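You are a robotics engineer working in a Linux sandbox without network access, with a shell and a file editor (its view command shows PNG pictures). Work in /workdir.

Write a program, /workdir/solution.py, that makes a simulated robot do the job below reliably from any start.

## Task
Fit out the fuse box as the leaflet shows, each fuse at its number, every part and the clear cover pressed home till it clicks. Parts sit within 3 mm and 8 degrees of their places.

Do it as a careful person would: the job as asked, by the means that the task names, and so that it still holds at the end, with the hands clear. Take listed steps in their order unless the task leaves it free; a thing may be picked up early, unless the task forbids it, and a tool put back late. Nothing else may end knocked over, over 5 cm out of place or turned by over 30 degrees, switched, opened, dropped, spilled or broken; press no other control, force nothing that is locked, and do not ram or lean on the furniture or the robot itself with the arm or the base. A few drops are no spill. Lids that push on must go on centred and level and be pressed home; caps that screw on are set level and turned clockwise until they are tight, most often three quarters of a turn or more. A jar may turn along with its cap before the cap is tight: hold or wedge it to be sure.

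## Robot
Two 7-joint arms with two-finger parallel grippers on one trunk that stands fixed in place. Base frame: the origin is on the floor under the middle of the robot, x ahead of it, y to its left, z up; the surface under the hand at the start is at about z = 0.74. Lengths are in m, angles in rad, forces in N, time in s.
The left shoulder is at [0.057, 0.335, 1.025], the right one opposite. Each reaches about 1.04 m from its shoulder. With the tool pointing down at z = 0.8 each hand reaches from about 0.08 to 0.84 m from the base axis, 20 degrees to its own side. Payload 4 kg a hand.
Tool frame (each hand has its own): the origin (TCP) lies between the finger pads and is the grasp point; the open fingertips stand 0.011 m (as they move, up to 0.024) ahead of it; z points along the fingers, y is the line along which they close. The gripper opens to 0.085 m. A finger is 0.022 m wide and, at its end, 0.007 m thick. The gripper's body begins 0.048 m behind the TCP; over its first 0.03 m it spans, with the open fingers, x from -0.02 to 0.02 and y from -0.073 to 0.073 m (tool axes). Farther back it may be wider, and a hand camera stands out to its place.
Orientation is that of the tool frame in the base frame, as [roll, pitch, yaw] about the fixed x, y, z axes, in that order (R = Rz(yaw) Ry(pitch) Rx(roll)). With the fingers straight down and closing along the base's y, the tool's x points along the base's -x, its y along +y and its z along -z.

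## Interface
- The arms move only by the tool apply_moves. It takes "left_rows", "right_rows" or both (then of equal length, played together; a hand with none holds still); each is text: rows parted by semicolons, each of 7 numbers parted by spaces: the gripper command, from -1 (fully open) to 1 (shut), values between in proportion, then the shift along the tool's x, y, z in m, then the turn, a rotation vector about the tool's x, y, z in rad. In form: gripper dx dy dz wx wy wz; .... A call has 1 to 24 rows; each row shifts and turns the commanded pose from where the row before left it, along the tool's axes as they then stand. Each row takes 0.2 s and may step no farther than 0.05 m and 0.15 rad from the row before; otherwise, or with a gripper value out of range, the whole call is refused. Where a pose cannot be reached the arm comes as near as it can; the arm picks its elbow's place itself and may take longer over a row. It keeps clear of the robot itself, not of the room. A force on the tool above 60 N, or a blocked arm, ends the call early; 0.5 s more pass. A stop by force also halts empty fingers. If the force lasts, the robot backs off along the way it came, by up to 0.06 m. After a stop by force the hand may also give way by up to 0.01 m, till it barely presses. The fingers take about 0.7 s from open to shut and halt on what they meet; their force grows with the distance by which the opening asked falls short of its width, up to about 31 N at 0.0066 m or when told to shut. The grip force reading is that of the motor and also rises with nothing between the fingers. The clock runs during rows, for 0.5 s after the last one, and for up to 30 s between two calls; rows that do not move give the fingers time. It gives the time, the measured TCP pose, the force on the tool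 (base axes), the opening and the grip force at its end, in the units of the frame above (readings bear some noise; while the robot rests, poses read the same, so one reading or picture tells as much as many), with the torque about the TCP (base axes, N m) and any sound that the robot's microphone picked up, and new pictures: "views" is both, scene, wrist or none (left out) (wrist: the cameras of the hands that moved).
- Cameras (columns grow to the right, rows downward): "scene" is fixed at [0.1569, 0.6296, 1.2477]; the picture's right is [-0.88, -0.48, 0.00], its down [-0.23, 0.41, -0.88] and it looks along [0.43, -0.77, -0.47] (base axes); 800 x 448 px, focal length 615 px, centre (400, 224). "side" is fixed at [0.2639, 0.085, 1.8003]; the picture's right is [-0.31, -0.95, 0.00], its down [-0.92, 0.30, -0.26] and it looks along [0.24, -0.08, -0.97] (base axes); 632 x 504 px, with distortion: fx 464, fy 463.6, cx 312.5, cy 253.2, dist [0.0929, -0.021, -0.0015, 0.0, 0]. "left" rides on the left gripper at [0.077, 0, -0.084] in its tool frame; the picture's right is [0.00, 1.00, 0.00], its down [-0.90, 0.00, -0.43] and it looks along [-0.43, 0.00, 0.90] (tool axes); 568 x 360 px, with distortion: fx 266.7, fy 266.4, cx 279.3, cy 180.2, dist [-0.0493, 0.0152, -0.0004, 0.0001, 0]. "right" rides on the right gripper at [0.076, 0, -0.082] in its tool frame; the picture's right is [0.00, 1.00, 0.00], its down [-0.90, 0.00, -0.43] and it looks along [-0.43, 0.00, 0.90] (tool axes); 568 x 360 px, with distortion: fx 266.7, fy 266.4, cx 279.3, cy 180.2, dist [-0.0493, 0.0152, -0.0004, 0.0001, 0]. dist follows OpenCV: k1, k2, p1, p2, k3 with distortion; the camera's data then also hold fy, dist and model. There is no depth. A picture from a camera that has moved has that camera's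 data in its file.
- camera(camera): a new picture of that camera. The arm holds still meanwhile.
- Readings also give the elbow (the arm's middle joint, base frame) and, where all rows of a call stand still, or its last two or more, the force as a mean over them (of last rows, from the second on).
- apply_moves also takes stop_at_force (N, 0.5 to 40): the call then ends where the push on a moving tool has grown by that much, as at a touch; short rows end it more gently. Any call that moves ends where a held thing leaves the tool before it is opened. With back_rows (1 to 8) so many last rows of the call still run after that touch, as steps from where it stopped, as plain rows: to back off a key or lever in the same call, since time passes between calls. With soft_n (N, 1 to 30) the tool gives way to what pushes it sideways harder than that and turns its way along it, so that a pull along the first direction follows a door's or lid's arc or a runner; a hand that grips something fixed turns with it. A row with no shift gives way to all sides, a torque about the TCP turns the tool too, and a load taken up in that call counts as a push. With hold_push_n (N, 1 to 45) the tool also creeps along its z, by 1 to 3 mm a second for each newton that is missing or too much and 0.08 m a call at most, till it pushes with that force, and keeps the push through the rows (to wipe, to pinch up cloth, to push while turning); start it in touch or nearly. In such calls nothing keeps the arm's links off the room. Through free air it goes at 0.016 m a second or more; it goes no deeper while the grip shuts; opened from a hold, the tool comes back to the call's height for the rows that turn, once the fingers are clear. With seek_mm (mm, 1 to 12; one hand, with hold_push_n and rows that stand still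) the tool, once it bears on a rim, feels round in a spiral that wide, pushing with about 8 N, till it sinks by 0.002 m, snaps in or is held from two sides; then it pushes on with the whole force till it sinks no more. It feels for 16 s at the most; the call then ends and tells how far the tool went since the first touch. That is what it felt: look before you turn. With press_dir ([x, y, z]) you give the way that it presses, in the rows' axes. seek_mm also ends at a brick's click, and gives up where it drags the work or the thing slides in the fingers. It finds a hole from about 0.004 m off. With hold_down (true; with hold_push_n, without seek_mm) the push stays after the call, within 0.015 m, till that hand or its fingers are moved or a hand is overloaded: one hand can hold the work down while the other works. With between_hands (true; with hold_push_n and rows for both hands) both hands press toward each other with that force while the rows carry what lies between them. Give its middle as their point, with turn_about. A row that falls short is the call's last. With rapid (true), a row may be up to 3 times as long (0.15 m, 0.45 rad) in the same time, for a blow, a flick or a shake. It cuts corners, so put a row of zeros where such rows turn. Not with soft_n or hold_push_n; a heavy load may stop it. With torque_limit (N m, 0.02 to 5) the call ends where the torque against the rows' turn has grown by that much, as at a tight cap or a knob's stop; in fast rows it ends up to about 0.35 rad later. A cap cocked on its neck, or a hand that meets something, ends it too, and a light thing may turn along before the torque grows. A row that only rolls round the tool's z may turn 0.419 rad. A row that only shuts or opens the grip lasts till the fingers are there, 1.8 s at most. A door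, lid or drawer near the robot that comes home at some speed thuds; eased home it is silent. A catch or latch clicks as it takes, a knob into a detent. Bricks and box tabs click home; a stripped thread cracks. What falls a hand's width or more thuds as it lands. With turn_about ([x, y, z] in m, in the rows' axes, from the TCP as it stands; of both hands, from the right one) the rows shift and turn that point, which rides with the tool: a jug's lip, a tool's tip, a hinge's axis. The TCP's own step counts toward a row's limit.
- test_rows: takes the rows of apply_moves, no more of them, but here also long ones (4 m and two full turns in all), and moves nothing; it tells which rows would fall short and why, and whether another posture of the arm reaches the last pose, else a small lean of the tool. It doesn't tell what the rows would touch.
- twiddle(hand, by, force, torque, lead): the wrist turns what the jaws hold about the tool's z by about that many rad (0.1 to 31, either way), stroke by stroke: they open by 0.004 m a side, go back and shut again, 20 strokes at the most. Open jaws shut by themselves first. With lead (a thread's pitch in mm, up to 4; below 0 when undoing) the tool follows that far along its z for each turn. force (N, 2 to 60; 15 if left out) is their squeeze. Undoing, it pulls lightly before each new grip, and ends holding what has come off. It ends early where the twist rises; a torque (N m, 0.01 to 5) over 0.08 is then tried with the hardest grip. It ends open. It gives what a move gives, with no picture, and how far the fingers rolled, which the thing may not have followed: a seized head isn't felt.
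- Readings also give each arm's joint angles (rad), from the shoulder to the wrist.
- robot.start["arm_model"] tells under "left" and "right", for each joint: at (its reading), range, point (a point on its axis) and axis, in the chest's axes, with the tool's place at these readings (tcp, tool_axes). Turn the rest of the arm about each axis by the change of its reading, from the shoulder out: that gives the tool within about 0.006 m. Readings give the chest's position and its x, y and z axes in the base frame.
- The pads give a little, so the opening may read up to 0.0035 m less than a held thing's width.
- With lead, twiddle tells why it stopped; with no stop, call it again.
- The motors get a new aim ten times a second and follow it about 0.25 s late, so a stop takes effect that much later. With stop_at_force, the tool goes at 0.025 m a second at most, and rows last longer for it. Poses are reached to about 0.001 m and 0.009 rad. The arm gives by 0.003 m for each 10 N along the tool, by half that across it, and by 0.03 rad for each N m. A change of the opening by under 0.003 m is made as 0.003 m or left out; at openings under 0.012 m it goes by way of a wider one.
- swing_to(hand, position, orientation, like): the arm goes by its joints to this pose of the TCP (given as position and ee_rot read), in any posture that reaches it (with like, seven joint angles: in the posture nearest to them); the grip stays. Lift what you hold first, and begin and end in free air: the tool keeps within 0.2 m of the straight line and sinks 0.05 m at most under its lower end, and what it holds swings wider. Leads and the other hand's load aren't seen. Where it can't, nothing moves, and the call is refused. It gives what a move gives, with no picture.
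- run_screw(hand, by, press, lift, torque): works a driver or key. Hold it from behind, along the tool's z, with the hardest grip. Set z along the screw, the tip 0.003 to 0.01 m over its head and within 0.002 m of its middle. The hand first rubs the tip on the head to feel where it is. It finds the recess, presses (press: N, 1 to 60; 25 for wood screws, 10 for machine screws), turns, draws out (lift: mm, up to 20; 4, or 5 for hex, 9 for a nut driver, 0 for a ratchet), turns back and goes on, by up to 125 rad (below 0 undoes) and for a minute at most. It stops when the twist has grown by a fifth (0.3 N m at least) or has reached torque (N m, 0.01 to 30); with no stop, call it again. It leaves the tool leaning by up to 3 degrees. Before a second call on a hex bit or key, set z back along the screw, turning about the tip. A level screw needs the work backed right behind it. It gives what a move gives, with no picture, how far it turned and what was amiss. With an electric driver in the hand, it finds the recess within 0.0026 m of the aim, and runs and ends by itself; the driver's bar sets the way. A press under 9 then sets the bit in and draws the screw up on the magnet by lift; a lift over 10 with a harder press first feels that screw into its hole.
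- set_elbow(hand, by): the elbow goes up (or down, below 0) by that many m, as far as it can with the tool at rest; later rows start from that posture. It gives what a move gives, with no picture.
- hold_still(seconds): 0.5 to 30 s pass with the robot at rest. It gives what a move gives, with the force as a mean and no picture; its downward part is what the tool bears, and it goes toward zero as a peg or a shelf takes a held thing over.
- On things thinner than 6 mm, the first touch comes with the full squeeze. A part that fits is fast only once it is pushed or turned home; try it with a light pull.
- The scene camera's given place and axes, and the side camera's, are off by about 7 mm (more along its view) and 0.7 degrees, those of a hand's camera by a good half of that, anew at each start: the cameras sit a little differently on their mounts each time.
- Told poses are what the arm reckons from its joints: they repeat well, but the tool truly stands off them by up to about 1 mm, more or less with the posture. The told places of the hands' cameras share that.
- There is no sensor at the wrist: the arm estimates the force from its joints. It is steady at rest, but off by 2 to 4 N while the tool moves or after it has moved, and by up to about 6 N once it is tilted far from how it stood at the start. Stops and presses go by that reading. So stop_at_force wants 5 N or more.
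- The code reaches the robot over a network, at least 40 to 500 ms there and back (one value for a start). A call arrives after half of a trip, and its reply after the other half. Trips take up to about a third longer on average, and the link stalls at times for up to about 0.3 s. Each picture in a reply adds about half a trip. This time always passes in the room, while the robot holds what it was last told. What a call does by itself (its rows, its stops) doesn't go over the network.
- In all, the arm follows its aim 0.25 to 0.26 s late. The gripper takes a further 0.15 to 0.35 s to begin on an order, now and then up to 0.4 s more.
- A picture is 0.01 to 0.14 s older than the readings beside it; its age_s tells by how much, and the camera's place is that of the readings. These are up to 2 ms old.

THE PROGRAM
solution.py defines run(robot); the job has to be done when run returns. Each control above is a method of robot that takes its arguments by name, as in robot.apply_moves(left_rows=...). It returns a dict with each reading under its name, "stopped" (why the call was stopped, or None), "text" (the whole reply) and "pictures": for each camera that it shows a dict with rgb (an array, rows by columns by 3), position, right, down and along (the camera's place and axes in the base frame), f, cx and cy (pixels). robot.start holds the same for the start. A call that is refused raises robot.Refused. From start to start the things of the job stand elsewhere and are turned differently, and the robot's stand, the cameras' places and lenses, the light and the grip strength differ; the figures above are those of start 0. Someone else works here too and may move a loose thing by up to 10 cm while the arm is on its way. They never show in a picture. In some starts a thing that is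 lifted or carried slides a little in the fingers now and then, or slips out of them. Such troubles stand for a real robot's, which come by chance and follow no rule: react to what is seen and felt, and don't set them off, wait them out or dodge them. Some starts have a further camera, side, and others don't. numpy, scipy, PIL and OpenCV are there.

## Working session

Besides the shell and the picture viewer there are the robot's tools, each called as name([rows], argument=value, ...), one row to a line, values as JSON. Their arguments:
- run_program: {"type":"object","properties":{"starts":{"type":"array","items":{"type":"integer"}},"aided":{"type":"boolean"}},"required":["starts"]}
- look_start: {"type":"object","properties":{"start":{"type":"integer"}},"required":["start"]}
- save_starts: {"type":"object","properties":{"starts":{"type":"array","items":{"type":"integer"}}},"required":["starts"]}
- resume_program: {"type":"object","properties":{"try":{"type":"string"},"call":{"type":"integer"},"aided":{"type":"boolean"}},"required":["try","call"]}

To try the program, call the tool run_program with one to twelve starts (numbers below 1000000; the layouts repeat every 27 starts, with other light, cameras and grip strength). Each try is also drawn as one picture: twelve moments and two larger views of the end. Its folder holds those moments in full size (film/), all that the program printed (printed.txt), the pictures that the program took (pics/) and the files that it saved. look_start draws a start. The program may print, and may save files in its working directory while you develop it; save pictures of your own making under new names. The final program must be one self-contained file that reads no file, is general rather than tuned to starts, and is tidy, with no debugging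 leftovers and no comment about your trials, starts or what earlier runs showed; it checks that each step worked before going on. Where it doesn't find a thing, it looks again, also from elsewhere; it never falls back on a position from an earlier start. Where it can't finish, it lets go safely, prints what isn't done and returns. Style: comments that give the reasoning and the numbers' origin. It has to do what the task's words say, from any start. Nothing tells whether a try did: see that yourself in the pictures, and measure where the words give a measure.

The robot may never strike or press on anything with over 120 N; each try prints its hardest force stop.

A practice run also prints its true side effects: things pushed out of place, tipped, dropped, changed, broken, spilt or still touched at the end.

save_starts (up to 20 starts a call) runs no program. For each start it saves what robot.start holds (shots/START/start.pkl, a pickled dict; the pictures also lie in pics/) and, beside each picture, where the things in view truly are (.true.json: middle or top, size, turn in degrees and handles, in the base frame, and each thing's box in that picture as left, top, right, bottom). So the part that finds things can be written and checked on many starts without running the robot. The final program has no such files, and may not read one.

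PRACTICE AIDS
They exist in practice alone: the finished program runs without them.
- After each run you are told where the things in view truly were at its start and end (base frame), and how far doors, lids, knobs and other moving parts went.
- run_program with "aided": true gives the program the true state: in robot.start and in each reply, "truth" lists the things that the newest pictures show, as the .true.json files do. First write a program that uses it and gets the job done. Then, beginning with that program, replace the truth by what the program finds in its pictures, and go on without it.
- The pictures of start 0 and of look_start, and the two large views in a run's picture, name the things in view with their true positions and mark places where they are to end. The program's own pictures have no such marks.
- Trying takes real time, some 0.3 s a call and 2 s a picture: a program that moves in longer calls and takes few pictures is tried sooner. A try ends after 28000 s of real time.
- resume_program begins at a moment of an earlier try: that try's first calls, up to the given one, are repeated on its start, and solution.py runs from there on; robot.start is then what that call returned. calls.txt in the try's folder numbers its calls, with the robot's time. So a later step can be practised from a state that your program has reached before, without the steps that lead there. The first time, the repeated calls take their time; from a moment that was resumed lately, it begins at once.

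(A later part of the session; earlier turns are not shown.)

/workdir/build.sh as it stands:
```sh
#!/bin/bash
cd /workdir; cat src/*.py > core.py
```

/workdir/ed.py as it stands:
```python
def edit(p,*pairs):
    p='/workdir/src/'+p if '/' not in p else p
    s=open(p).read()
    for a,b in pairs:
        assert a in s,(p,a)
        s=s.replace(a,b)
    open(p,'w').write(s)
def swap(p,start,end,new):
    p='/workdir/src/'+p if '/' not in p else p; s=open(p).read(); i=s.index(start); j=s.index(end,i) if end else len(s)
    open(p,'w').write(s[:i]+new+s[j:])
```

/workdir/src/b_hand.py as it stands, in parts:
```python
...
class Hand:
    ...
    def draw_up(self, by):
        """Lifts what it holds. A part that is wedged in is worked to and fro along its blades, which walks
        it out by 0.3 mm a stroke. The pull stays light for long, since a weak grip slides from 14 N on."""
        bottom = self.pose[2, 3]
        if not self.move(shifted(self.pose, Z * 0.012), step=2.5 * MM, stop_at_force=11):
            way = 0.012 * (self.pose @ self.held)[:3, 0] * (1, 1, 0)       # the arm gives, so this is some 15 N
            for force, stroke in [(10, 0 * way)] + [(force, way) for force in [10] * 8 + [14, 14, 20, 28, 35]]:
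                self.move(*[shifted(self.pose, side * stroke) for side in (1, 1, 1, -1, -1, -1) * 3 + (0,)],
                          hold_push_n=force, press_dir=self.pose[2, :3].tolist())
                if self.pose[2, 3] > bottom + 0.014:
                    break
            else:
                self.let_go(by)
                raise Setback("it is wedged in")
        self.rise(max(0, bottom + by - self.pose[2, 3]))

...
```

```bash
cd /workdir && python - <<'E'
from ed import edit
edit('src/b_hand.py',("[10] * 8 + [14, 14, 20, 28, 35]","[10] * 12 + [14, 14, 20, 28, 35]"))
E
./build.sh && cat inline.py dev.py && cat src/e_parts.py
```

```text
# builds a one-file practice version: the program plus the logging harness
src=open('core.py').read(); dev=open('dev.py').read()
open('solution.py','w').write("import os\nos.environ.setdefault('OMP_NUM_THREADS','1'); os.environ.setdefault('OPENBLAS_NUM_THREADS','1')\nimport sys,types\nSRC="+repr(src)+"\ncore=types.ModuleType('core'); sys.modules['core']=core; exec(compile(SRC,'core.py','exec'),core.__dict__)\n"+dev+"\ndef run(robot): main(robot)\n")
# development harness: logs every robot call to log.txt, pickles the views, keeps the tool's output short
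import os
os.environ.setdefault('OMP_NUM_THREADS','1'); os.environ.setdefault('OPENBLAS_NUM_THREADS','1')
import sys,pickle,time,traceback,builtins,re
import core
from core import *
cv2.setNumThreads(1)
np.set_printoptions(suppress=True,precision=1,linewidth=200)
S=dict(n=0,F=None,clock=0,t0=time.time())
def log(*a):
    with open('log.txt','a') as f: builtins.print(*a,file=f)
def say(*a): log(f"## {S['n']} t={S['clock']:.0f} cpu={time.process_time():.0f} real={time.time()-S['t0']:.0f}",*a)
core.print=say
def where():
    return '/'.join(f.name for f in traceback.extract_stack() if f.filename.endswith('core.py') and f.name not in('run','fit_out','attempt','persist','seat','move','order','view_from','view_of','<genexpr>','arrive','reach','look'))
class Proxy:
    def __init__(s,r): s.r=r; s.start=r.start; s.Refused=r.Refused
    def __getattr__(s,name):
        def call(**k):
            S['n']+=1
            try: r=getattr(s.r,name)(**k)
            except s.r.Refused as e: log(S['n'],where(),name,'REFUSED',str(e)[:200]); raise
            F=S['F']
            if name=='test_rows':
                if 'every row' not in r['text']: log(S['n'],where(),'no:',r['text'][:110].replace('\n','|'))
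                return r
            S['clock']=r.get('clock',S['clock'])
            if S['clock']>S.get('cap',2600): raise RuntimeError('time cap')
            hn=k.get('hand') or k.get('camera') or ('left' if 'left_rows' in k else 'right'); h=getattr(F,hn)
            if name=='camera':
                B=F.bench or Bench(np.eye(4))
                pickle.dump(dict(pic=r['pictures'][hn],p=h.pose[:3,3],R=h.pose[:3,:3],w=h.opening,hand=hn,mount=h.mount.copy(),box=F.bench and F.bench.box,bias=h.bias,held=h.held,kind=h.kind and KINDS.index(h.kind),where=where(),truth=r.get('truth'),
                    seated=[(KINDS.index(s.kind),s.home) for s in B.seated],loose=[(KINDS.index(p.kind),p.pose) for p in B.loose],leaflet=(B.leaflet.poses,B.leaflet.halves)),open(f"v{S['n']:04d}.pkl",'wb'))
                t=''
                if h.kind and r.get('truth'):
                    T=r['truth']; T=T['things'] if isinstance(T,dict) else T; P=h.pose@h.held; c=place(P,-Z*h.kind.pin_length/2)
                    q=min(T,key=lambda q:np.linalg.norm(q['centre']-c),default=None)
                    if q: t=f"truth-model {(q['centre']-c)*1e3} {q['name']} yaw {q.get('yaw')} tilt {q.get('tilt')} | model yaw {np.arctan2(P[1,0],P[0,0])/DEG:.0f} tilt {np.arccos(P[2,2].clip(-1,1))/DEG:.0f}"
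                log(S['n'],where(),'look',t); return r
            opt={a:b for a,b in k.items() if a in('stop_at_force','hold_push_n')}
            heard=[l for l in r['text'].split('\n') if 'heard' in l]
            p=np.array(r[hn+'_position'])*1e3; extra=''
            if h.kind and ('insert' in where()):
                P=frame(p/1e3,Rotation.from_euler('xyz',r[hn+'_ee_rot']).as_rotvec())@h.held; extra=f"foot {place(inverse(F.bench.box)@P,-Z*h.kind.height/2)*1e3}"
            log(S['n'],f"{S['clock']:.0f}s",where(),hn[0],name if name!='apply_moves' else len(k[hn+'_rows'].split(';')),*opt.values(),p,f"w{r[hn+'_gripper_width']*1e3:.1f}",'F',np.array(r[hn+'_wrist_force']).round(),extra,*heard,(r['stopped'] or '')[8:90],
                f"{np.array(r[hn+'_joint angles'])} el {r[hn+'_elbow'][2]:.2f}" if any(f.name in('reach','untwist') for f in traceback.extract_stack()) else '')
            return r
        return call
_init=Fitter.__init__
def init(self,robot): _init(self,robot); S['F']=self
Fitter.__init__=init
RN={id(None):'free',id(FLAT):'flat',id(UPRIGHT):'up',id(HEAD_DOWN):'down',id(ON_EDGE):'edge'}
def desc(p): return f"{p.kind.name} {p.middle*1e3} {RN[id(p.rest)]} head {turn_of(level_axes(p.pose))[2]/DEG:.0f} cant {cant(p.kind,p.pose)/DEG:.0f} q {p.quality:.2f} cr {int(p.crowded)}"+(f" roll {roll_of(p)/DEG:.0f}" if p.kind is FLASHER else '')
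_notice=Bench.notice
def notice(self,views,*a,**k):
    old=list(self.loose); _notice(self,views,*a,**k)
    for p in old:
        if p not in self.loose: log('   gone',desc(p))
    for p in self.loose:
        if p not in old: log('   new',desc(p))
Bench.notice=notice
_track=Part.track
def track(self,view,bench):
    b=self.pose; r=_track(self,view,bench); log('   track',r,desc(self),'moved',(self.middle-b[:3,3])*1e3,f'{apart(b,self.pose)[1]/DEG:.1f}'); return r
Part.track=track
_settle=Bench.settle
def settle(self,part,views):
    r=_settle(self,part,views); log('   inspected',part.kind.name,'->',r and desc(r)); return r
Bench.settle=settle
_fg=core.fetching_grips
def gdesc(part,T,o):
    l=inverse(level_pose(part))@T; a=np.abs(l[:3,1]).argmax()
    return f"axis {a} off {np.arccos(min(1,abs(l[a,1])))/DEG:.0f} lean {np.arccos(min(1,-T[2,2]))/DEG:.0f} tilt {np.arcsin(T[2,1])/DEG:.0f} open {o*1e3:.0f} tiplow {finger_shape(o).moved(T).corners()[:,2].min()*1e3:.1f} aside {place(inverse(T),part.middle)[0]*1e3:.0f}"
def fg(part,hand,*a):
    t=time.process_time(); G=_fg(part,hand,*a); S['G']=G; log('   grips',hand.name,len(G),G and f'{G[0][0]:.1f} '+gdesc(part,*G[0][1:]),f'{time.process_time()-t:.1f}s'); return G
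core.fetching_grips=fg
_appr=Fitter.approach
def appr(self,hand,part,grips):
    T=_appr(self,hand,part,grips)
    if T is not None: log('   chosen',gdesc(part,T,hand.asked),'at',(T[:3,3]+hand.bias)*1e3)
    return T
Fitter.approach=appr
_fr=Fitter.first_reached
def fr(self,hand,options):
    r=_fr(self,hand,options)
    if r is not None and hand.kind and len(options[0])==3 and hand.kind in S.get('drop',[]):
        kind=hand.kind; S['drop'].remove(kind); rng=S.setdefault('rng',np.random.default_rng(start_no()))
        a,b=options[r][:2]; foot=lambda T:place(inverse(self.bench.box)@T@hand.held,-Z*kind.height/2)
        u=rng.uniform(); goal=shifted(b,X*rng.uniform(-.03-foot(b)[0],0)*(u<.75))
        hand.move(goal); 
        if u>.9: hand.move(shifted(goal,-Z*.022))
        say('DROP',kind.name,foot(hand.pose)*1e3); at=(hand.pose@hand.held)[:3,3]; hand.let_go(.05)
        if kind in S.get('views',[]):
            T=hand.robot.camera(camera='right')['truth']; T=T['things'] if isinstance(T,dict) else T
            T=[t for t in T if t['name'].endswith(kind.name)]
            c=min((np.array(t['centre']) for t in T),key=lambda c:np.linalg.norm(c-at),default=at)
            for yaw,lean in((-180,-25),(-270,10),(-90,-55),(0,10),(-180,10)): self.view_of(hand,c,.18,yaw,lean)
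        raise Setback('dropped on purpose',(kind,at))
    return r
Fitter.first_reached=fr
_tick=Bench.tick
def tick(self,step): _tick(self,step); say(step.kind.name,'is home')
Bench.tick=tick
def fetch_only(self,steps=None):
    if steps is not None: return []
    B=self.bench; odd=[p for p in B.loose if not p.lies_free and p.quality>.65 and p.middle[0]>.45 and p.kind is not COVER]; missing=[]
    for p in odd:
        kind=p.kind; at=p.middle.copy()
        def step():
            self.last_seen[kind]=at
            cands=[q for q in B.loose if q.kind is kind and np.linalg.norm(q.middle-at)<.09]
            if not cands: B.notice(self.survey_view(at[:2]),wanted=kind); cands=[q for q in B.loose if q.kind is kind and np.linalg.norm(q.middle-at)<.09]
            if not cands: return False
            q=min(cands,key=lambda q:np.linalg.norm(q.middle-at))
            if q.needs_a_look:
                self.inspect(q); cands=[r for r in B.loose if r.kind is kind and r.inspected and np.linalg.norm(r.middle-q.middle)<.03]
                if not cands: return False
                q=cands[0]
            d=desc(q); self.fetch(q); say('fetched',d); return True
        if not self.persist(kind.name,step): say('MISSING',kind.name)
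    return []
def start_no(): return int(os.getcwd().split('start')[-1])
def main(robot,steps=None):
    if steps is not None:
        ns=Fitter.next_step
        def next_step(self,allowed):
            for k,s in enumerate(self.bench.steps):
                if k not in steps: s.attempts=99
            return next((s for s in self.bench.steps if not s.done and s.attempts<allowed),None)
        Fitter.next_step=next_step
    try: core.run(Proxy(robot))
    except Exception: say(traceback.format_exc()); builtins.print(traceback.format_exc()[-400:])
    say('end')
def resumed(robot,run,n):
    """A Fitter in the state that the try had at its picture n."""
    import glob
    P=Proxy(robot); m=pickle.load(open('/workdir/runs/036_start0/ik.pkl','rb')); P.start=dict({'arm_model':m['model'],'chest position':m['chest']},**P.start)
    F=Fitter(P); S['n']=n
    fs=[f for f in sorted(glob.glob(f'/workdir/runs/{run}/v*.pkl')) if int(f[-8:-4])<=n]
    for h in F.hands:
        for f in fs[::-1]:
            d=pickle.load(open(f,'rb'))
            if d['hand']==h.name: h.mount=d['mount'].copy(); h.bias=d['bias']; h.read(h.reply); h.asked=h.opening; break
    d=pickle.load(open(fs[-1],'rb')); B=F.bench=Bench(d['box']); B.leaflet=Shape(*d['leaflet'])
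    for k,p in d['seated']: min((s for s in B.steps if s.kind is KINDS[k]),key=lambda s:apart(s.home,p)[0]).done=True
    for k,pose in d['loose']:
        p=Part.__new__(Part); p.kind=KINDS[k]; p.pose=pose; p.inspected=False; p.views=[]; p.quality=.8; p.area=1e-4; p.score=1e-4
        p.rest=UPRIGHT if abs(pose[2,2])>.9 else FLAT if abs(pose[2,1])>.9 or p.kind is FLASHER else None
        p.crowded=p.kind.shape.gaps(p.pose,(RACKS+HARDWARE).moved(B.box))[0]<3*MM; B.loose.append(p)
    if d['kind'] is not None:
        h=getattr(F,d['hand']); h.kind=KINDS[d['kind']]; h.held=d['held']; h.asked=0
    return F


# ---------------------------------------------------------------- the parts

class Kind:
    """A kind of part, with sizes in mm as measured in close pictures. Its frame has the origin in
    the middle of the body, x along the width, y through the thickness and z away from the pins."""

    def __init__(self, name, colours, size, pins, grip, force):
        self.name, self.colours = name, colours
        self.size = np.array(size) * MM
        self.width, self.thickness, self.height = self.size
        self.body = Shape(np.eye(4), self.size / 2)
        pins = Shape.spans(*pins).moved(frame(-Z * self.height / 2)) if pins else Shape()
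        self.shape = self.body + pins
        self.looks = [(self.body, colours), (pins, METAL)]      # the pieces that a camera sees
        self.pin_length = -self.shape.corners()[:, 2].min() - self.height / 2
        self.radius = np.linalg.norm(self.shape.corners(), axis=1).max()
        self.grip = grip * MM       # how far above the body's foot the fingertips take it
        self.force = force          # a little more than its catch takes (N)
        self.cloud = np.concatenate([place(pose, grid(*[np.linspace(-1, 1, 9)] * 3) * half)
                                     for pose, half in zip(self.shape.poses, self.shape.halves)])


def blades(inner, outer, length, rows=(0,)):
    return [((side * inner, side * outer), (y - 0.6, y + 0.6), (-length, 0)) for side in (-1, 1) for y in rows]


FUSES = {amps: Kind(f"{colour} {amps} A fuse", {colour: 1, "white": 0.4}, (19.6, 5.6, 13.3),
                    blades(1.7, 7.4, 6.7), 10.5, 14)
         for amps, colour in {30: "green", 20: "yellow", 15: "blue", 10: "red", 5: "orange", 3: "purple"}.items()}
BLACK_RELAY, WHITE_RELAY = (Kind(f"{name} relay", {name: 1, "grey": grey}, (22, 15, 25.3),
                                 blades(2.1, 8, 7.7, (-4, 4)), 18, 20)
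                            for name, grey in (("black", 0.45), ("white", 0.9)))
IGNITER = Kind("igniter", {"blue": 1}, (53.3, 24, 35.5), [((-14.5, 14.5), (-6, 6), (-11.5, 0))], 20, 24)
DIODE = Kind("diode", {"brown": 1}, (18, 10.6, 17), blades(1.7, 7.2, 7), 12, 18)
FLASHER = Kind("flasher", dict(white=1, grey=1, black=0.7), (28, 28, 33), blades(1.7, 9.1, 9), 20, 18)
# Its can shows grey where it mirrors the ceiling, and elsewhere whatever it lies on.
FLASHER.looks = [(Mirror.spans(((-14.1, 14.1), (-14.1, 14.1), (-11.5, 16))), FLASHER.colours),
                 (Can.spans(((-14, 14), (-14, 14), (-11.5, 16.5))), FLASHER.colours | dict(wood=0.5)),
                 (Can.spans(((-14.5, 14.5), (-14.5, 14.5), (-16.5, -11.5))), dict(black=1, grey=0.3)),
                 (FLASHER.looks[1][0], METAL | dict(black=0.55, wood=0.35))]
COVER = Kind("cover", dict(grey=1, white=1, blue=0.5), (31, 135, 27), [], 15, 24)      # the blue plate shows through it
COVER.looks = [(Shape.spans(((-15.5, 15.5), (-67.5, 67.5), (12, 13.5))), COVER.colours)]        # its walls hardly show
KINDS = [*FUSES.values(), BLACK_RELAY, WHITE_RELAY, FLASHER, IGNITER, DIODE, COVER]
LOOKALIKES = [(BLACK_RELAY, WHITE_RELAY, FLASHER, COVER), (FUSES[15], IGNITER)]

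# The ways to rest on a level top; where the pins point sideways, they point along y.
FLAT, UPRIGHT, HEAD_DOWN = frame(turn=X * np.pi / 2), np.eye(4), frame(turn=X * np.pi)
ON_EDGE = FLAT @ frame(turn=Z * np.pi / 2)
HALF_TURN = frame(turn=Z * np.pi)       # every part looks and fits the same after this
PLAUSIBLE = 0.55        # a guess that stands out less than this from what is round it is dropped
RANDOM = np.random.default_rng(0)


def resting(kind, rest, floor, slotted=False):
    """The pose of a part that rests that way on the floor. If that has slots, an upright one has its pins in one."""
    bearing = kind.body if rest is UPRIGHT and slotted else kind.shape
    return shifted(rest, Z * (floor - bearing.moved(rest).corners()[:, 2].min()))


class Sight:
    """The pixels of one view round a place, as rays, and how well each suits each piece of a part."""

    def __init__(self, view, kind, middle, bench):
        pitch, reach = place(inverse(view.pose), middle)[2] / view.focal[0], 1.25 * kind.radius + 6 * MM
        stride = int(reach / pitch / 60) + 1
        columns, rows = (np.arange(max(at - reach / pitch, 0), min(at + reach / pitch, size), stride).astype(int)
                         for at, size in zip(view.pixels(middle), view.size))
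        patch = np.ix_(rows, columns)
        self.eye, self.kind, self.rays = view.eye, kind, view.rays(grid(rows, columns)[:, ::-1])
        self.pixel_area = (stride * pitch) ** 2

        def depth(shape):
            return (shape.near(middle, 2 * reach) + view.fingers).depths(self.eye, self.rays).min(0)

        @functools.cache
        def shown(name, fine):
            """How likely each ray shows this material, and the same where no known thing could have given it.
            The lettering on the case may pass for pins, but is too fine to pass for a body."""
            share = cv2.GaussianBlur(view.shows({name: 1}), (0, 0), 0.8)[patch].ravel()
            lettering = LABELS.moved(bench.box) if fine and name in NEUTRAL else Shape()
            return np.array([share, share * np.isinf(depth(bench.lookalikes(view, name) + lettering))])

        # A ray counts 1 if it tells of the piece, -1 if it shows another colour, -0.3 if it is explained already.
        shares = [sum(shown(name, number > 0) * weight for name, weight in colours.items())
                  for number, (_, colours) in enumerate(kind.looks)]
        self.suits = [0.7 * own + 1.3 * telling - 1 for own, telling in shares]
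        self.telling, self.screen = 2 * shares[0][1] - 1, depth(bench.fixtures())

    def covered(self, poses, picks=slice(None), grown=0.0):
        """For each piece of the part and each pose, the rays that meet this piece first."""
        rays = self.rays[picks]
        depths = np.array([shape.grown(grown).moved(poses).depths(self.eye, rays)
                           .reshape(-1, len(shape.poses), len(rays)).min(1) for shape, _ in self.kind.looks])
        return (depths == depths.min(0)) & (depths < self.screen[picks])

    def scores(self, poses, picks=slice(None)):
        """The area that suits the part at each pose, less the area that doesn't."""
        return self.pixel_area * sum(hit @ suit[picks] for hit, suit in zip(self.covered(poses, picks), self.suits))

    def ranks(self, poses):
        """Like scores, but quicker: only a sample of the rays on which the poses differ is cast."""
        hits = self.covered(poses[:6])
        picks = np.flatnonzero((hits != hits[:, :1]).any((0, 1)))
        return max(1, len(picks) / 400) * self.scores(poses, RANDOM.permutation(np.r_[picks, 0])[:400])

    def contrast(self, pose):
        """The area in sight of those pieces that differ from wood, and how much better their colour
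        suits there than in a band round the part (1 at best)."""
        inside = self.covered(pose)[:, 0] & [["wood" not in colours] for _, colours in self.kind.looks]
        near, far = (self.covered(pose, grown=by * MM).any((0, 1)) for by in (2, 5))
        inner, outer = ((values * zone).sum() / max(zone.sum(), 1)
                        for values, zone in ((self.suits, inside), (self.telling, far & ~near)))
        return inside.sum() * self.pixel_area, (inner - outer) / 2


def polish(sights, pose, axes, spread, rounds, fault=lambda poses: 0):
    """Improves a pose by the cross-entropy method: random steps (mm and degrees, in the given axes,
    about the part's middle), of which the best set the next round's middle and spread."""
    pivot = frame(pose[:3, 3], turn_of(axes))

    def stepped(steps):
        return pivot @ frame(steps[..., :3], steps[..., 3:]) @ inverse(pivot) @ pose

    mean, scatter = np.zeros(6), np.diag((spread * np.repeat([MM, DEG], 3)) ** 2)
    for _ in range(rounds):
        steps = RANDOM.multivariate_normal(np.zeros(6), scatter, 24, method="eigh", check_valid="ignore")
        steps = np.stack([steps, -steps], 1).reshape(-1, 6)
        poses = stepped(mean + steps)
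        best = steps[np.argsort(fault(poses) - sum(sight.ranks(poses) for sight in sights))[:10]]
        mean, scatter = mean + best.mean(0), 0.3 * scatter + 0.7 * best.T @ best / len(best)
    return stepped(mean)


class Part:
    """A loose part near a place, with the pose that suits the three best views of it."""

    def __init__(self, kind, middle, views, bench, careful=False):
        self.kind, self.inspected = kind, careful
        self.views = sorted((view for view in views if view.faces(middle)), key=lambda view: view.rating(middle))[:3]
        sights = [Sight(view, kind, middle, bench) for view in self.views]
        fixtures = bench.fixtures().near(middle, 3 * kind.radius)

        def scores(poses):
            return sum(sight.scores(poses) for sight in sights)

        def merit(fit):
            # Nearly all parts lie flat, so another way of resting has to suit a twentieth better.
            return scores(fit[0])[0] * (1 if fit[2] is FLAT else 0.95)

        # What seems to lie on a rack or a socket may lie beside it, on the table or on the case.
        floor, ground = (1 - shape.depths(np.r_[middle[:2], 1], -Z[None]).min(initial=1 - bench.table)
                         for shape in (fixtures, CASE.grown((-4 * MM, -4 * MM, 0)).moved(bench.box)))
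        floors = {floor, ground} if floor > ground + 5 * MM else {floor}
        rests = [UPRIGHT] if kind is COVER else [FLAT, UPRIGHT, HEAD_DOWN] + [ON_EDGE] * (kind is not FLASHER)
        headings = frame(np.r_[middle[:2], 0], np.outer(np.arange(0, 180, 15) * DEG, Z))
        roll, shift, fits = 30 * (kind is FLASHER), 2 + 0.08 * kind.radius / MM, []
        for rest, floor in itertools.product(rests, floors):
            pose = resting(kind, rest, floor, slotted=floor > ground + 7 * MM and floor > TABLE + 12 * MM)
            first = headings[sum(sight.ranks(headings @ pose) for sight in sights).argmax()]
            # The body's outline hardly tells which end has the pins, so all four ways get a chance.
            for quarter in range(4 if abs(rest[2, 2]) < 0.5 else 1):
                axes = first @ frame(turn=Z * quarter * np.pi / 2)
                spread = [shift, shift, 0, 0, roll * (rest is FLAT), 8]
                fits.append((polish(sights, axes @ pose, axes, spread, 4), rest is FLAT, rest))
        likely = sorted(fits, key=merit)[-4:]
        fits = [(polish(sights, pose, level_axes(pose), [0.8, 0.8, 0, 0, roll * flat / 2, 2], 8), flat, rest)
                for pose, flat, rest in likely[-2:]]
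        self.pose, _, self.rest = max(fits, key=merit)
        self.crowded = kind.shape.gaps(self.pose, (RACKS + HARDWARE).moved(bench.box))[0] < 3 * MM
        if self.crowded and len(sights) > 1 and careful:
            # It may lean on what it touches. It can neither sink into that nor float above it.
            slotless = (TABLE_TOP + HARDWARE).moved(bench.box).near(middle, 3 * kind.radius)

            def fault(poses):
                sunk = -np.minimum(kind.body.gaps(poses, fixtures), kind.shape.gaps(poses, slotless))
                afloat = kind.shape.gaps(poses, fixtures)
                return len(sights) * kind.radius * (1.5 * np.maximum(sunk - MM, 0) + 0.7 * np.maximum(afloat - MM, 0))

            poses = np.array([polish(sights, shifted(pose, 3 * MM * Z), np.eye(4), [2, 2, 2.5, 18, 18, 8], 16, fault)
                              for pose, _, _ in likely + fits])
            worth = scores(poses) - fault(poses)
            if worth.max() > 1.03 * (scores(self.pose) - fault(self.pose))[0]:
                self.pose, self.rest = poses[worth.argmax()], None
        if kind is FLASHER and careful:
            self.find_roll(sights)
        self.score = scores(self.pose)[0] / len(sights)
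        self.area, self.quality = self.standing_out(sights)

    def find_roll(self, sights):
        """Turns the flasher about its axis till its blades fit. Each view may be shifted a little by itself."""
        shifts = frame(grid(*[(-0.7 * MM, 0, 0.7 * MM)] * 2, [0]))
        foot = place(self.pose, -Z * self.kind.height / 2)
        for rolls in (np.arange(-90, 90, 10), np.arange(-12, 13, 2)):
            poses, total = self.pose @ frame(turn=np.outer(rolls * DEG, Z)), 0
            for sight in sights:
                picks = np.linalg.norm(np.cross(unit(sight.rays), foot - sight.eye), axis=1) < 15 * MM
                if picks.any():
                    total = total + np.max([sight.scores(shift @ poses, picks) for shift in shifts], 0)
            self.pose = poses[np.convolve(np.pad(total, 1, "edge"), (1, 2, 1), "valid").argmax()]

    def standing_out(self, sights):
        areas, contrasts = np.transpose([sight.contrast(self.pose) for sight in sights])
        return areas.max(), areas @ contrasts / max(areas.sum(), 1e-9)

    def track(self, view, bench):
        """Trims the pose to a new close view. Gives whether the part lies as was thought."""
        sight, before = Sight(view, self.kind, self.middle, bench), self.pose
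        # One view may be too flat to tell the heading, so a heading that came from three close ones stays.
        self.pose = polish([sight], before, np.eye(4), [1.5, 1.5, 0, 0, 0, 0 if self.inspected else 3], 10)
        distance, angle = apart(before, self.pose)
        if distance > 6 * MM or angle > 12 * DEG or self.standing_out([sight])[1] < 0.45:
            # A side that lies in the shade may pass for wood, and so lead the fit astray.
            self.pose = before
            return self.inspected and self.standing_out([sight])[1] > 0.15
        if self.inspected or self.kind is COVER:
            return True
        # Seen from afar, the wrong side may have been taken for the one with the pins.
        turned = frame(self.middle, np.outer((1, 2, 3), Z * np.pi / 2)) @ shifted(self.pose, -self.middle)
        rivals = np.array([polish([sight], pose, np.eye(4), [1.5, 1.5, 0, 0, 0, 1], 4) for pose in turned])
        sights = [sight] + [Sight(earlier, self.kind, self.middle, bench) for earlier in self.views]
        own, *others = sum(sight.scores(np.r_[[self.pose], rivals]) for sight in sights)
        return own > 0.98 * max(others)

    def doubt(self):
        """Notes that its pose is not to be relied on till it has been looked at closely again."""
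        self.rest, self.inspected = None, False

    @property
    def lies_free(self):
        """Whether it rests on the open table in its usual way."""
        return self.rest is (UPRIGHT if self.kind is COVER else FLAT) and not self.crowded

    @property
    def needs_a_look(self):
        """Whether the pose, or the kind, may be wrong. A plainly seen part stands out by 0.8 or more, but
        the flasher's blades and the igniter's plug are hard to make out from afar."""
        return not self.inspected and (not self.lies_free or self.kind in (FLASHER, IGNITER) or self.quality < 0.75)

    @property
    def middle(self):
        return self.pose[:3, 3]

    def shape(self):
        return self.kind.shape.moved(self.pose)

    def overlaps(self, other):
        return self.kind.body.gaps(self.pose, other.shape())[0] < -3 * MM


def has_shifted(view, kind, pose):
    """Whether a fuse that is held upright has slid or turned in the fingers. Down the picture its side
    and its top are two bands on the table; their bounds tell its place, and their widths its turn."""
    across, up = view.tool[:3, 1], pose[:3, 2]
    near = np.cross(up, across)
    near *= np.sign(near @ (view.eye - pose[:3, 3]))
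    slides, turns = grid(np.arange(-8, 8, 0.1) * MM, np.arange(-30, 18) * DEG).T
    poses = frame(pose[:3, 3] + np.outer(slides, up), np.outer(turns, np.cross(near, up)))
    edges = np.array([near * y * kind.thickness / 2 + up * z * kind.height / 2 for y, z in ((1, -1), (1, 1), (-1, 1))])
    bounds = view.pixels(edges @ poses[:, :3, :3].transpose(0, 2, 1) + poses[:, None, :3, 3])[..., 1]
    rows = np.arange(bounds.min() - 2, bounds.max() + 2, 0.1)
    columns = view.pixels(pose[:3, 3] + np.outer(np.linspace(-0.4, 0.4, 17) * kind.width, across))[:, 0]
    tones = np.median(np.log(view.colours(np.stack(np.meshgrid(columns, rows), -1)) + 15), 1)
    tones -= 0.6 * tones.mean(1, keepdims=True)     # hue counts for more than brightness
    sums = np.cumsum(np.r_[[np.zeros(3)], tones - tones.mean(0)], 0)
    bounds = np.pad(np.searchsorted(rows, bounds), ((0, 0), (1, 1)), constant_values=(0, len(rows)))
    best = ((np.diff(sums[bounds], axis=1) ** 2).sum(-1) / np.maximum(np.diff(bounds), 1)).sum(1).argmax()
    # Blur widens the bright top, so that a fuse that sits true reads as -1.8 +- 0.9 mm and -9 +- 1.5 degrees.
    return abs(slides[best] + 1.8 * MM) > 4 * MM or abs(turns[best] + 9 * DEG) > 4.5 * DEG


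def level_axes(pose):
    """Level axes whose y points the way of the part's pins or, if it stands, of its own y."""
    way = -pose[:3, 2] if abs(pose[2, 2]) < 0.9 else pose[:3, 1]
    return frame(turn=Z * np.arctan2(-way[0], way[1]))
```

```bash
cd /workdir && cat src/f_bench.py src/d_box.py
```

```text
# ---------------------------------------------------------------- the bench

LEAFLET_WIDTH, LEAFLET_HEIGHT, LEAFLET_LEAN = 0.424, 0.30, 25 * DEG
# The leaflet's steps in order: what goes in, the middle of its socket's top, and how far above
# that the part's foot is when it is home (mm).
STEPS = [*zip((BLACK_RELAY, WHITE_RELAY, WHITE_RELAY, BLACK_RELAY), RELAY_SOCKETS, [-4.4] * 4),
         (FLASHER, FLASHER_SLOT, 0.7), (IGNITER, IGNITER_SOCKET, 2), (DIODE, DIODE_SLOT, 2),
         *zip((FUSES[amps] for amps in (30, 15, 10, 5, 20, 10, 3, 15)), FUSE_SLOTS, [0.7] * 8),
         (COVER, (0, 0, 0), -6.5)]


class Step:
    """A step of the leaflet: what goes in, and the pose at which that is home."""

    def __init__(self, kind, home):
        self.kind, self.home = kind, home
        self.done, self.attempts = False, 0
        self.blocked = False    # something was felt to lie on the socket
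        self.grip = None        # while a part is left in the socket unchecked: the tool's pose, and the part's in it


class Bench:
    """All that is known of the table: the box with what is in it, the leaflet and the loose parts."""

    def __init__(self, box):
        self.box, self.table = box, box[2, 3] - BOX_HEIGHT
        self.leaflet, self.loose = Shape(), []
        self.steps = [Step(kind, box @ frame(np.array(socket) * MM + Z * (foot * MM + kind.height / 2)))
                      for kind, socket, foot in STEPS]

    @property
    def seated(self):
        return [step for step in self.steps if step.done]

    @property
    def unseated(self):
        """The kind of each part that is still to go in."""
        return [step.kind for step in self.steps if not step.done]

    def tick(self, step):
        step.done = True
        self.loose = [part for part in self.loose if part.kind in self.unseated]

    def furniture(self):
        """All that stays in place on the table."""
        parts = (step.kind.body.moved(step.home) for step in self.seated)
        return sum(parts, (HARDWARE + RACKS).moved(self.box)) + self.leaflet

    def fixtures(self):
        return self.furniture() + TABLE_TOP.moved(self.box)

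    def clutter(self, but=None):
        return sum((part.shape() for part in self.loose if part is not but), Shape())

    def lookalikes(self, view, colour):
        """The known things that may show this colour."""
        known = [(shape.moved(self.box), colours) for shape, colours in BOX_LOOKS]
        known += [(step.kind.body.moved(step.home), step.kind.colours | NEUTRAL) for step in self.seated]
        return sum((shape for shape, colours in known if colour in colours), view.fingers + self.leaflet).grown(1.2 * MM)

    def find_leaflet(self, views):
        """Finds its lower edge: the longest straight line behind the box where wood gives way to paper."""
        xs, ys = np.arange(self.box[0, 3] + 0.125, 1.05, 2 * MM), np.arange(-0.7, 0.7, 4 * MM)
        points = []
        for view in views:
            wood, paper = (view.plan(view.shows(names), frame(Z * TABLE), xs, ys) > 0.5
                           for names in (dict(wood=1), dict(white=1, grey=1)))
            rows, columns = np.nonzero(wood[:-4] & paper[2:-2] & paper[4:])
            edge = np.c_[xs[rows + 1], ys[columns], np.full(len(rows), TABLE)]
            points.append(edge[view.sees(edge)])
        points, lines = np.concatenate(points), []
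        for yaw in np.arange(-30, 30, 0.5) * DEG:
            local = place(frame(turn=-Z * yaw), points)
            counts, bounds = np.histogram(local[:, 0], np.arange(0.3, 1.4, 4 * MM))
            lines.append((counts.max(), yaw, local[np.abs(local[:, 0] - bounds[counts.argmax()] - 2 * MM) < 4 * MM]))
        count, yaw, line = max(lines, key=lambda entry: entry[0])
        if count < 50:
            return False
        # Of the points on that line, those of the leaflet are the most that its width can span.
        along = np.sort(line[:, 1])
        ends = np.searchsorted(along, along + LEAFLET_WIDTH + 4 * MM)
        first = (ends - np.arange(len(along))).argmax()
        a, b = along[first], along[ends[first] - 1]
        foot = frame(turn=Z * yaw) @ frame((np.median(line[:, 0]), (a + b) / 2, TABLE))
        half = max(LEAFLET_WIDTH - (b - a) / 2, LEAFLET_WIDTH / 2) + 3 * MM
        # It stands like a tent, so all that is behind its face counts as solid.
        face = foot @ frame(turn=Y * LEAFLET_LEAN) @ frame((0.11, 0, LEAFLET_HEIGHT / 2))
        self.leaflet = Shape(face, (0.11, half, LEAFLET_HEIGHT / 2))
        return True

    def blobs(self, view, wanted):
        """The kind and place of each patch in the view that has a kind's colour, about its size
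        and, but for the wanted kind, wood round it."""
        pitch = 2 * MM
        xs, ys = (np.arange(-0.3, 0.3, pitch) + at for at in view.eye[:2])
        points = np.stack(np.meshgrid(xs, ys, TABLE, indexing="ij"), -1)[:, :, 0]
        spots = np.float32(view.pixels(points))
        inside = ((spots > 1) & (spots < view.size - 2)).all(-1)
        plans = {name: cv2.remap(view.shows({name: 1}), spots, None, cv2.INTER_LINEAR) * inside for name in MATERIALS}
        wood = plans.pop("wood")
        for name, plan in plans.items():
            shown = plan > 0.05
            plan[shown] *= ~self.lookalikes(view, name).grown(MM).hides(points[shown], view.eye)
        for kind in dict.fromkeys(self.unseated):
            colour = sum(plans[name] * weight for name, weight in kind.colours.items())
            core = np.ones((int(kind.size.min() * 0.45 / pitch) + 1,) * 2)
            _, labels, stats, centres = cv2.connectedComponentsWithStats(
                cv2.morphologyEx(np.uint8(colour > 0.42), cv2.MORPH_OPEN, core))
            faces = np.prod(kind.size) / kind.size
            areas = stats[:, cv2.CC_STAT_AREA] * pitch ** 2
            least = faces.max() if kind is COVER or kind is FLASHER else faces.min()
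            for label in np.flatnonzero((0.35 * least < areas) & (areas < 2 * faces.sum())):
                patch = labels == label
                near, far = (cv2.dilate(np.uint8(patch), np.ones((size, size))) for size in (5, 15))
                on_wood = kind is wanted or wood[far > near].mean() > 0.2
                if colour[patch].mean() - 2 * colour[far > near].mean() < 0.45 or not on_wood:
                    continue
                column, row = centres[label]
                ray = np.array([[xs[0] + row * pitch, ys[0] + column * pitch, TABLE]]) - view.eye
                raised = self.fixtures().moved(frame(Z * max(kind.size.min() / 2, 5 * MM)))
                middle = view.eye + ray[0] * raised.depths(view.eye, ray).min(initial=1)
                if view.faces(middle) and TABLE_AREA.moved(self.box).near(middle, 0).poses.size:
                    yield kind, middle

    def notice(self, views, but=None, wanted=None):
        """Brings the list of loose parts up to date with these views. A wanted kind may also claim
        what has passed for another kind so far; a close look has to settle that."""
        for part in [part for part in self.loose if part is not but]:
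            sights = [Sight(view, part.kind, part.middle, self) for view in views if view.faces(part.middle)]
            area, quality = part.standing_out(sights) if sights else (0, 1)
            if area > 0.6 * part.area and quality < 0.4:
                self.loose.remove(part)

        def claims(kind):
            return [part for part in self.loose if kind is not wanted or part.kind is kind or part.inspected]

        found = []
        blobs = [(view, kind, middle) for view in views for kind, middle in self.blobs(view, wanted)]
        for view, kind, middle in sorted(blobs, key=lambda blob: blob[0].rating(blob[2])):
            known = claims(kind) + [part for part in found if part.kind is kind and part.quality > PLAUSIBLE]
            if not any(part.shape().near(middle, 4 * MM).poses.size or part.shape().hides(middle[None], view.eye)[0]
                       for part in known):
                found.append(Part(kind, middle, views, self))
        # Where two guesses claim one patch, the one that explains more of it wins.
        for part in sorted(found, key=lambda part: -part.score):
            if part.quality > PLAUSIBLE and not any(map(part.overlaps, claims(part.kind))):
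                if any(map(part.overlaps, self.loose)):
                    part.doubt()
                self.loose.append(part)

    def settle(self, part, views):
        """Replaces a guess by what these close views show in its place. Gives that part, or None."""
        self.loose.remove(part)
        if not any(view.faces(part.middle) for view in views):
            return None
        rivals = [kind for group in LOOKALIKES if part.kind in group for kind in group if kind in self.unseated]
        guesses = [Part(kind, part.middle, views, self) for kind in rivals if len(rivals) > 1] or [part]
        kind = max(guesses, key=lambda guess: (guess.quality > PLAUSIBLE, guess.score)).kind
        found = Part(kind, part.middle, views, self, careful=True)
        if found.quality > PLAUSIBLE and np.linalg.norm((found.middle - part.middle)[:2]) < 1.3 * kind.radius:
            self.loose = [other for other in self.loose if not found.overlaps(other)] + [found]
        else:
            found = None
        self.notice(views, found)
        return found


# ---------------------------------------------------------------- the fuse box

# Sizes in mm, measured in close pictures. The box's frame has its origin in the middle of the top
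# of the fuse block, x toward the relays and y toward the 30 A end.
TABLE, BOX_HEIGHT = 0.74, 31 * MM
SLACK = [0.4, 0.4, 0.4, 1, 1, 1]
FUSE_SLOTS = [(0, 56 - 16 * k, 0) for k in range(8)]
RELAY_SOCKETS = [(68, 56 - 36 * k, 6) for k in range(4)]
FLASHER_SLOT, IGNITER_SOCKET, DIODE_SLOT = (68, -94, 2), (36, -146, 5), (0, -98, 0)
PLATE = Shape.spans(((-39, 111), (-192, 108), (-31, -21)))
# Each socket: the middle of its top, and the half sizes of its outside and of its hole.
SOCKETS = ([((0, 0, 0), (12.35, 64.35), None)] + [(at, None, (8.5, 1.7)) for at in FUSE_SLOTS]
           + [(at, (14.65, 10.9), (12.0, 8.35)) for at in RELAY_SOCKETS]
           + [(FLASHER_SLOT, (15.35, 15.35), (9.9, 1.65)), (IGNITER_SOCKET, (21.3, 12.3), (15.9, 7.3)),
              (DIODE_SLOT, (12.35, 8.3), (8.5, 1.7))])
BOX_EDGES = Edges([row for at, *halves in SOCKETS for half, sign in zip(halves, (1, -1)) if half
                   for row in Edges.rim(*at, *half, sign)])


def spot_box(view, near=None):
    """How well the box's pattern of grey sockets on black shows in the picture, and at what pose."""
    pitch = 1.5
    xs, ys = np.arange(-16, 90, pitch), np.arange(-165, 75, pitch)
    pattern = np.zeros((len(xs), len(ys)), np.float32)
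    for (x, y, _), *halves in SOCKETS:
        for half, shade in zip(halves, (1, 0)):
            if half:
                pattern[np.ix_(np.abs(xs - x) < half[0], np.abs(ys - y) < half[1])] = shade
    if near is None:
        near, margin, yaws = frame(view.on_level(view.centre, TABLE + BOX_HEIGHT)[0]), 180, np.arange(-12, 13, 3)
    else:
        margin, yaws = 36, (-1.5, 0, 1.5)
    rows, columns = (np.arange(span[0] - margin, span[-1] + margin, pitch) * MM for span in (xs, ys))
    finds = []
    # Several heights are tried, since the camera may sit 15 mm off along its line of sight.
    for yaw, rise in grid(yaws, np.arange(-16, 25, 8)):
        plane = near @ frame(Z * rise * MM, Z * yaw * DEG)
        grey = np.log(view.plan(np.float32(view.rgb.min(-1)), plane, rows, columns) + 8)
        _, match, _, (column, row) = cv2.minMaxLoc(cv2.matchTemplate(grey, pattern, cv2.TM_CCOEFF_NORMED))
        finds.append((match, plane @ frame(np.array([row * pitch - margin, column * pitch - margin, -3]) * MM)))
    return max(finds, key=lambda find: find[0])


def box_edges(view, pose, screen=Shape()):
    return BOX_EDGES.only(view.sees(place(pose, BOX_EDGES.points), screen))


def calibrate(hand, views, rough):
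    """Finds the box's pose and the camera's true place on the hand from views all round the box.
    Gives the box's pose, or None where too few views fitted."""
    step, good = np.zeros(6), []
    for view in views:
        # Each view is first made to fit by itself; what all have in common then goes to the mount.
        error = inverse(view.pose) @ rough @ inverse(spot_box(view, rough)[1]) @ view.pose
        view.slack[:] = np.r_[error[:3, 3], turn_of(error)] / MM
        share, = adjust(lambda: [(view, lambda: rough, box_edges(view, rough))], [view.slack], [[30] * 6],
                        (5, 4, 3, 2, 1.5))
        if share > 0.6:
            good.append(view)
    if len(good) < 4:
        return None
    adjust(lambda: [(view, lambda: nudged(rough, step), box_edges(view, rough)) for view in good],
           [hand.mount, step, *[view.slack for view in good]],
           [[5, 5, 8, 10, 10, 10], [30, 30, 1, 1, 1, 50], *[SLACK] * len(good)], (1.5, 1.5, 1.5))
    return nudged(rough, step)


def rod(a, b, radius):
    """A round rod from a to b, in mm, as two crossed bars."""
    a, b = np.array([a, b]) * MM
    along = unit(b - a)
    across, pose = unit(np.cross(Z, along)), frame((a + b) / 2)
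    pose[:3, :3] = np.transpose([along, across, np.cross(along, across)])
    half = np.linalg.norm(b - a) / 2 + 3 * MM
    return Shape([pose] * 2, [(half, radius * MM, radius * MM / 2), (half, radius * MM / 2, radius * MM)])


# What is bolted down round the box: four wooden racks (x, half width, y from and to, top), their
# feet and bolts, and the cable.
RACK_SPANS = [(-19, 16, 168, 328, -17), (81, 16, 168, 328, -17), (-19, 18, -452, -272, -16), (81, 22, -452, -272, -13.5)]
RACKS = Shape.spans(*[((x - half, x + half), (a - foot, b + foot), (-31, -27.5 if foot else top))
                      for x, half, a, b, top in RACK_SPANS for foot in (0, 20)])
BOLTS = Shape.spans(*[((x - 6, x + 6), (y - 6, y + 6), (-31, -23))
                      for x, _, a, b, _ in RACK_SPANS for y in (a - 10, b + 10)],
                    *[((x - 6, x + 6), (y - 6, y + 6), (-21, -16.5)) for x in (-28, 100) for y in (-181, 97)])
CABLE_PATH = [(67, -164, -14), (67, -198, -14), (80, -209, -17), (100, -217, -23), (139, -217, -24)]
GROMMET = Shape.spans(((-13.5, 13.5), (-5.6, 5.6), (0, 4))).moved(
    frame(np.array([139, -217, -31]) * MM, np.outer((0, 45, 90, 135), Z * DEG)))      # a disc, as an octagon
CABLE = sum((rod(a, b, 6.5) for a, b in zip(CABLE_PATH, CABLE_PATH[1:])), GROMMET)
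CASE = Shape.spans(((-31.5, 96), (-167, 80), (-21, -8)))
BLOCKS = Shape.spans(*[((x - half[0], x + half[0]), (y - half[1], y + half[1]), (-8, z))
                       for (x, y, z), half, _ in SOCKETS if half])
TABLE_TOP = Shape.spans(((-400, 600), (-900, 900), (-90, -31)))
TABLE_AREA = Shape.spans(((-345, 600), (-655, 570), (-31, 60)))      # the room over the table, short of its edges
HARDWARE = PLATE + CASE + BLOCKS + BOLTS + CABLE
# The colours that the box itself shows: the case, what is on it, and the plate's rim round it.
LABELS = Shape.spans(*[((x - 4, x + 4), ys, (-9, -8)) for x, ys in ((-23, (-111, 62)), (45, (-106, 71)), (4, (-155, -137)))])
RIM = Shape.spans(*[(xs, (-192, 108), (-31, -21)) for xs in ((-39, -31), (95, 111))],
                  *[((-39, 111), ys, (-31, -21)) for ys in ((-192, -166), (79, 108))])
BOX_LOOKS = [(CASE, ["black"]), (BLOCKS + BOLTS + CABLE, NEUTRAL), (RIM, ["blue", "black", "grey"])]
```

```bash
cd /workdir && python inline.py && cp -r src old/src_046
```

```text
(no output)
```

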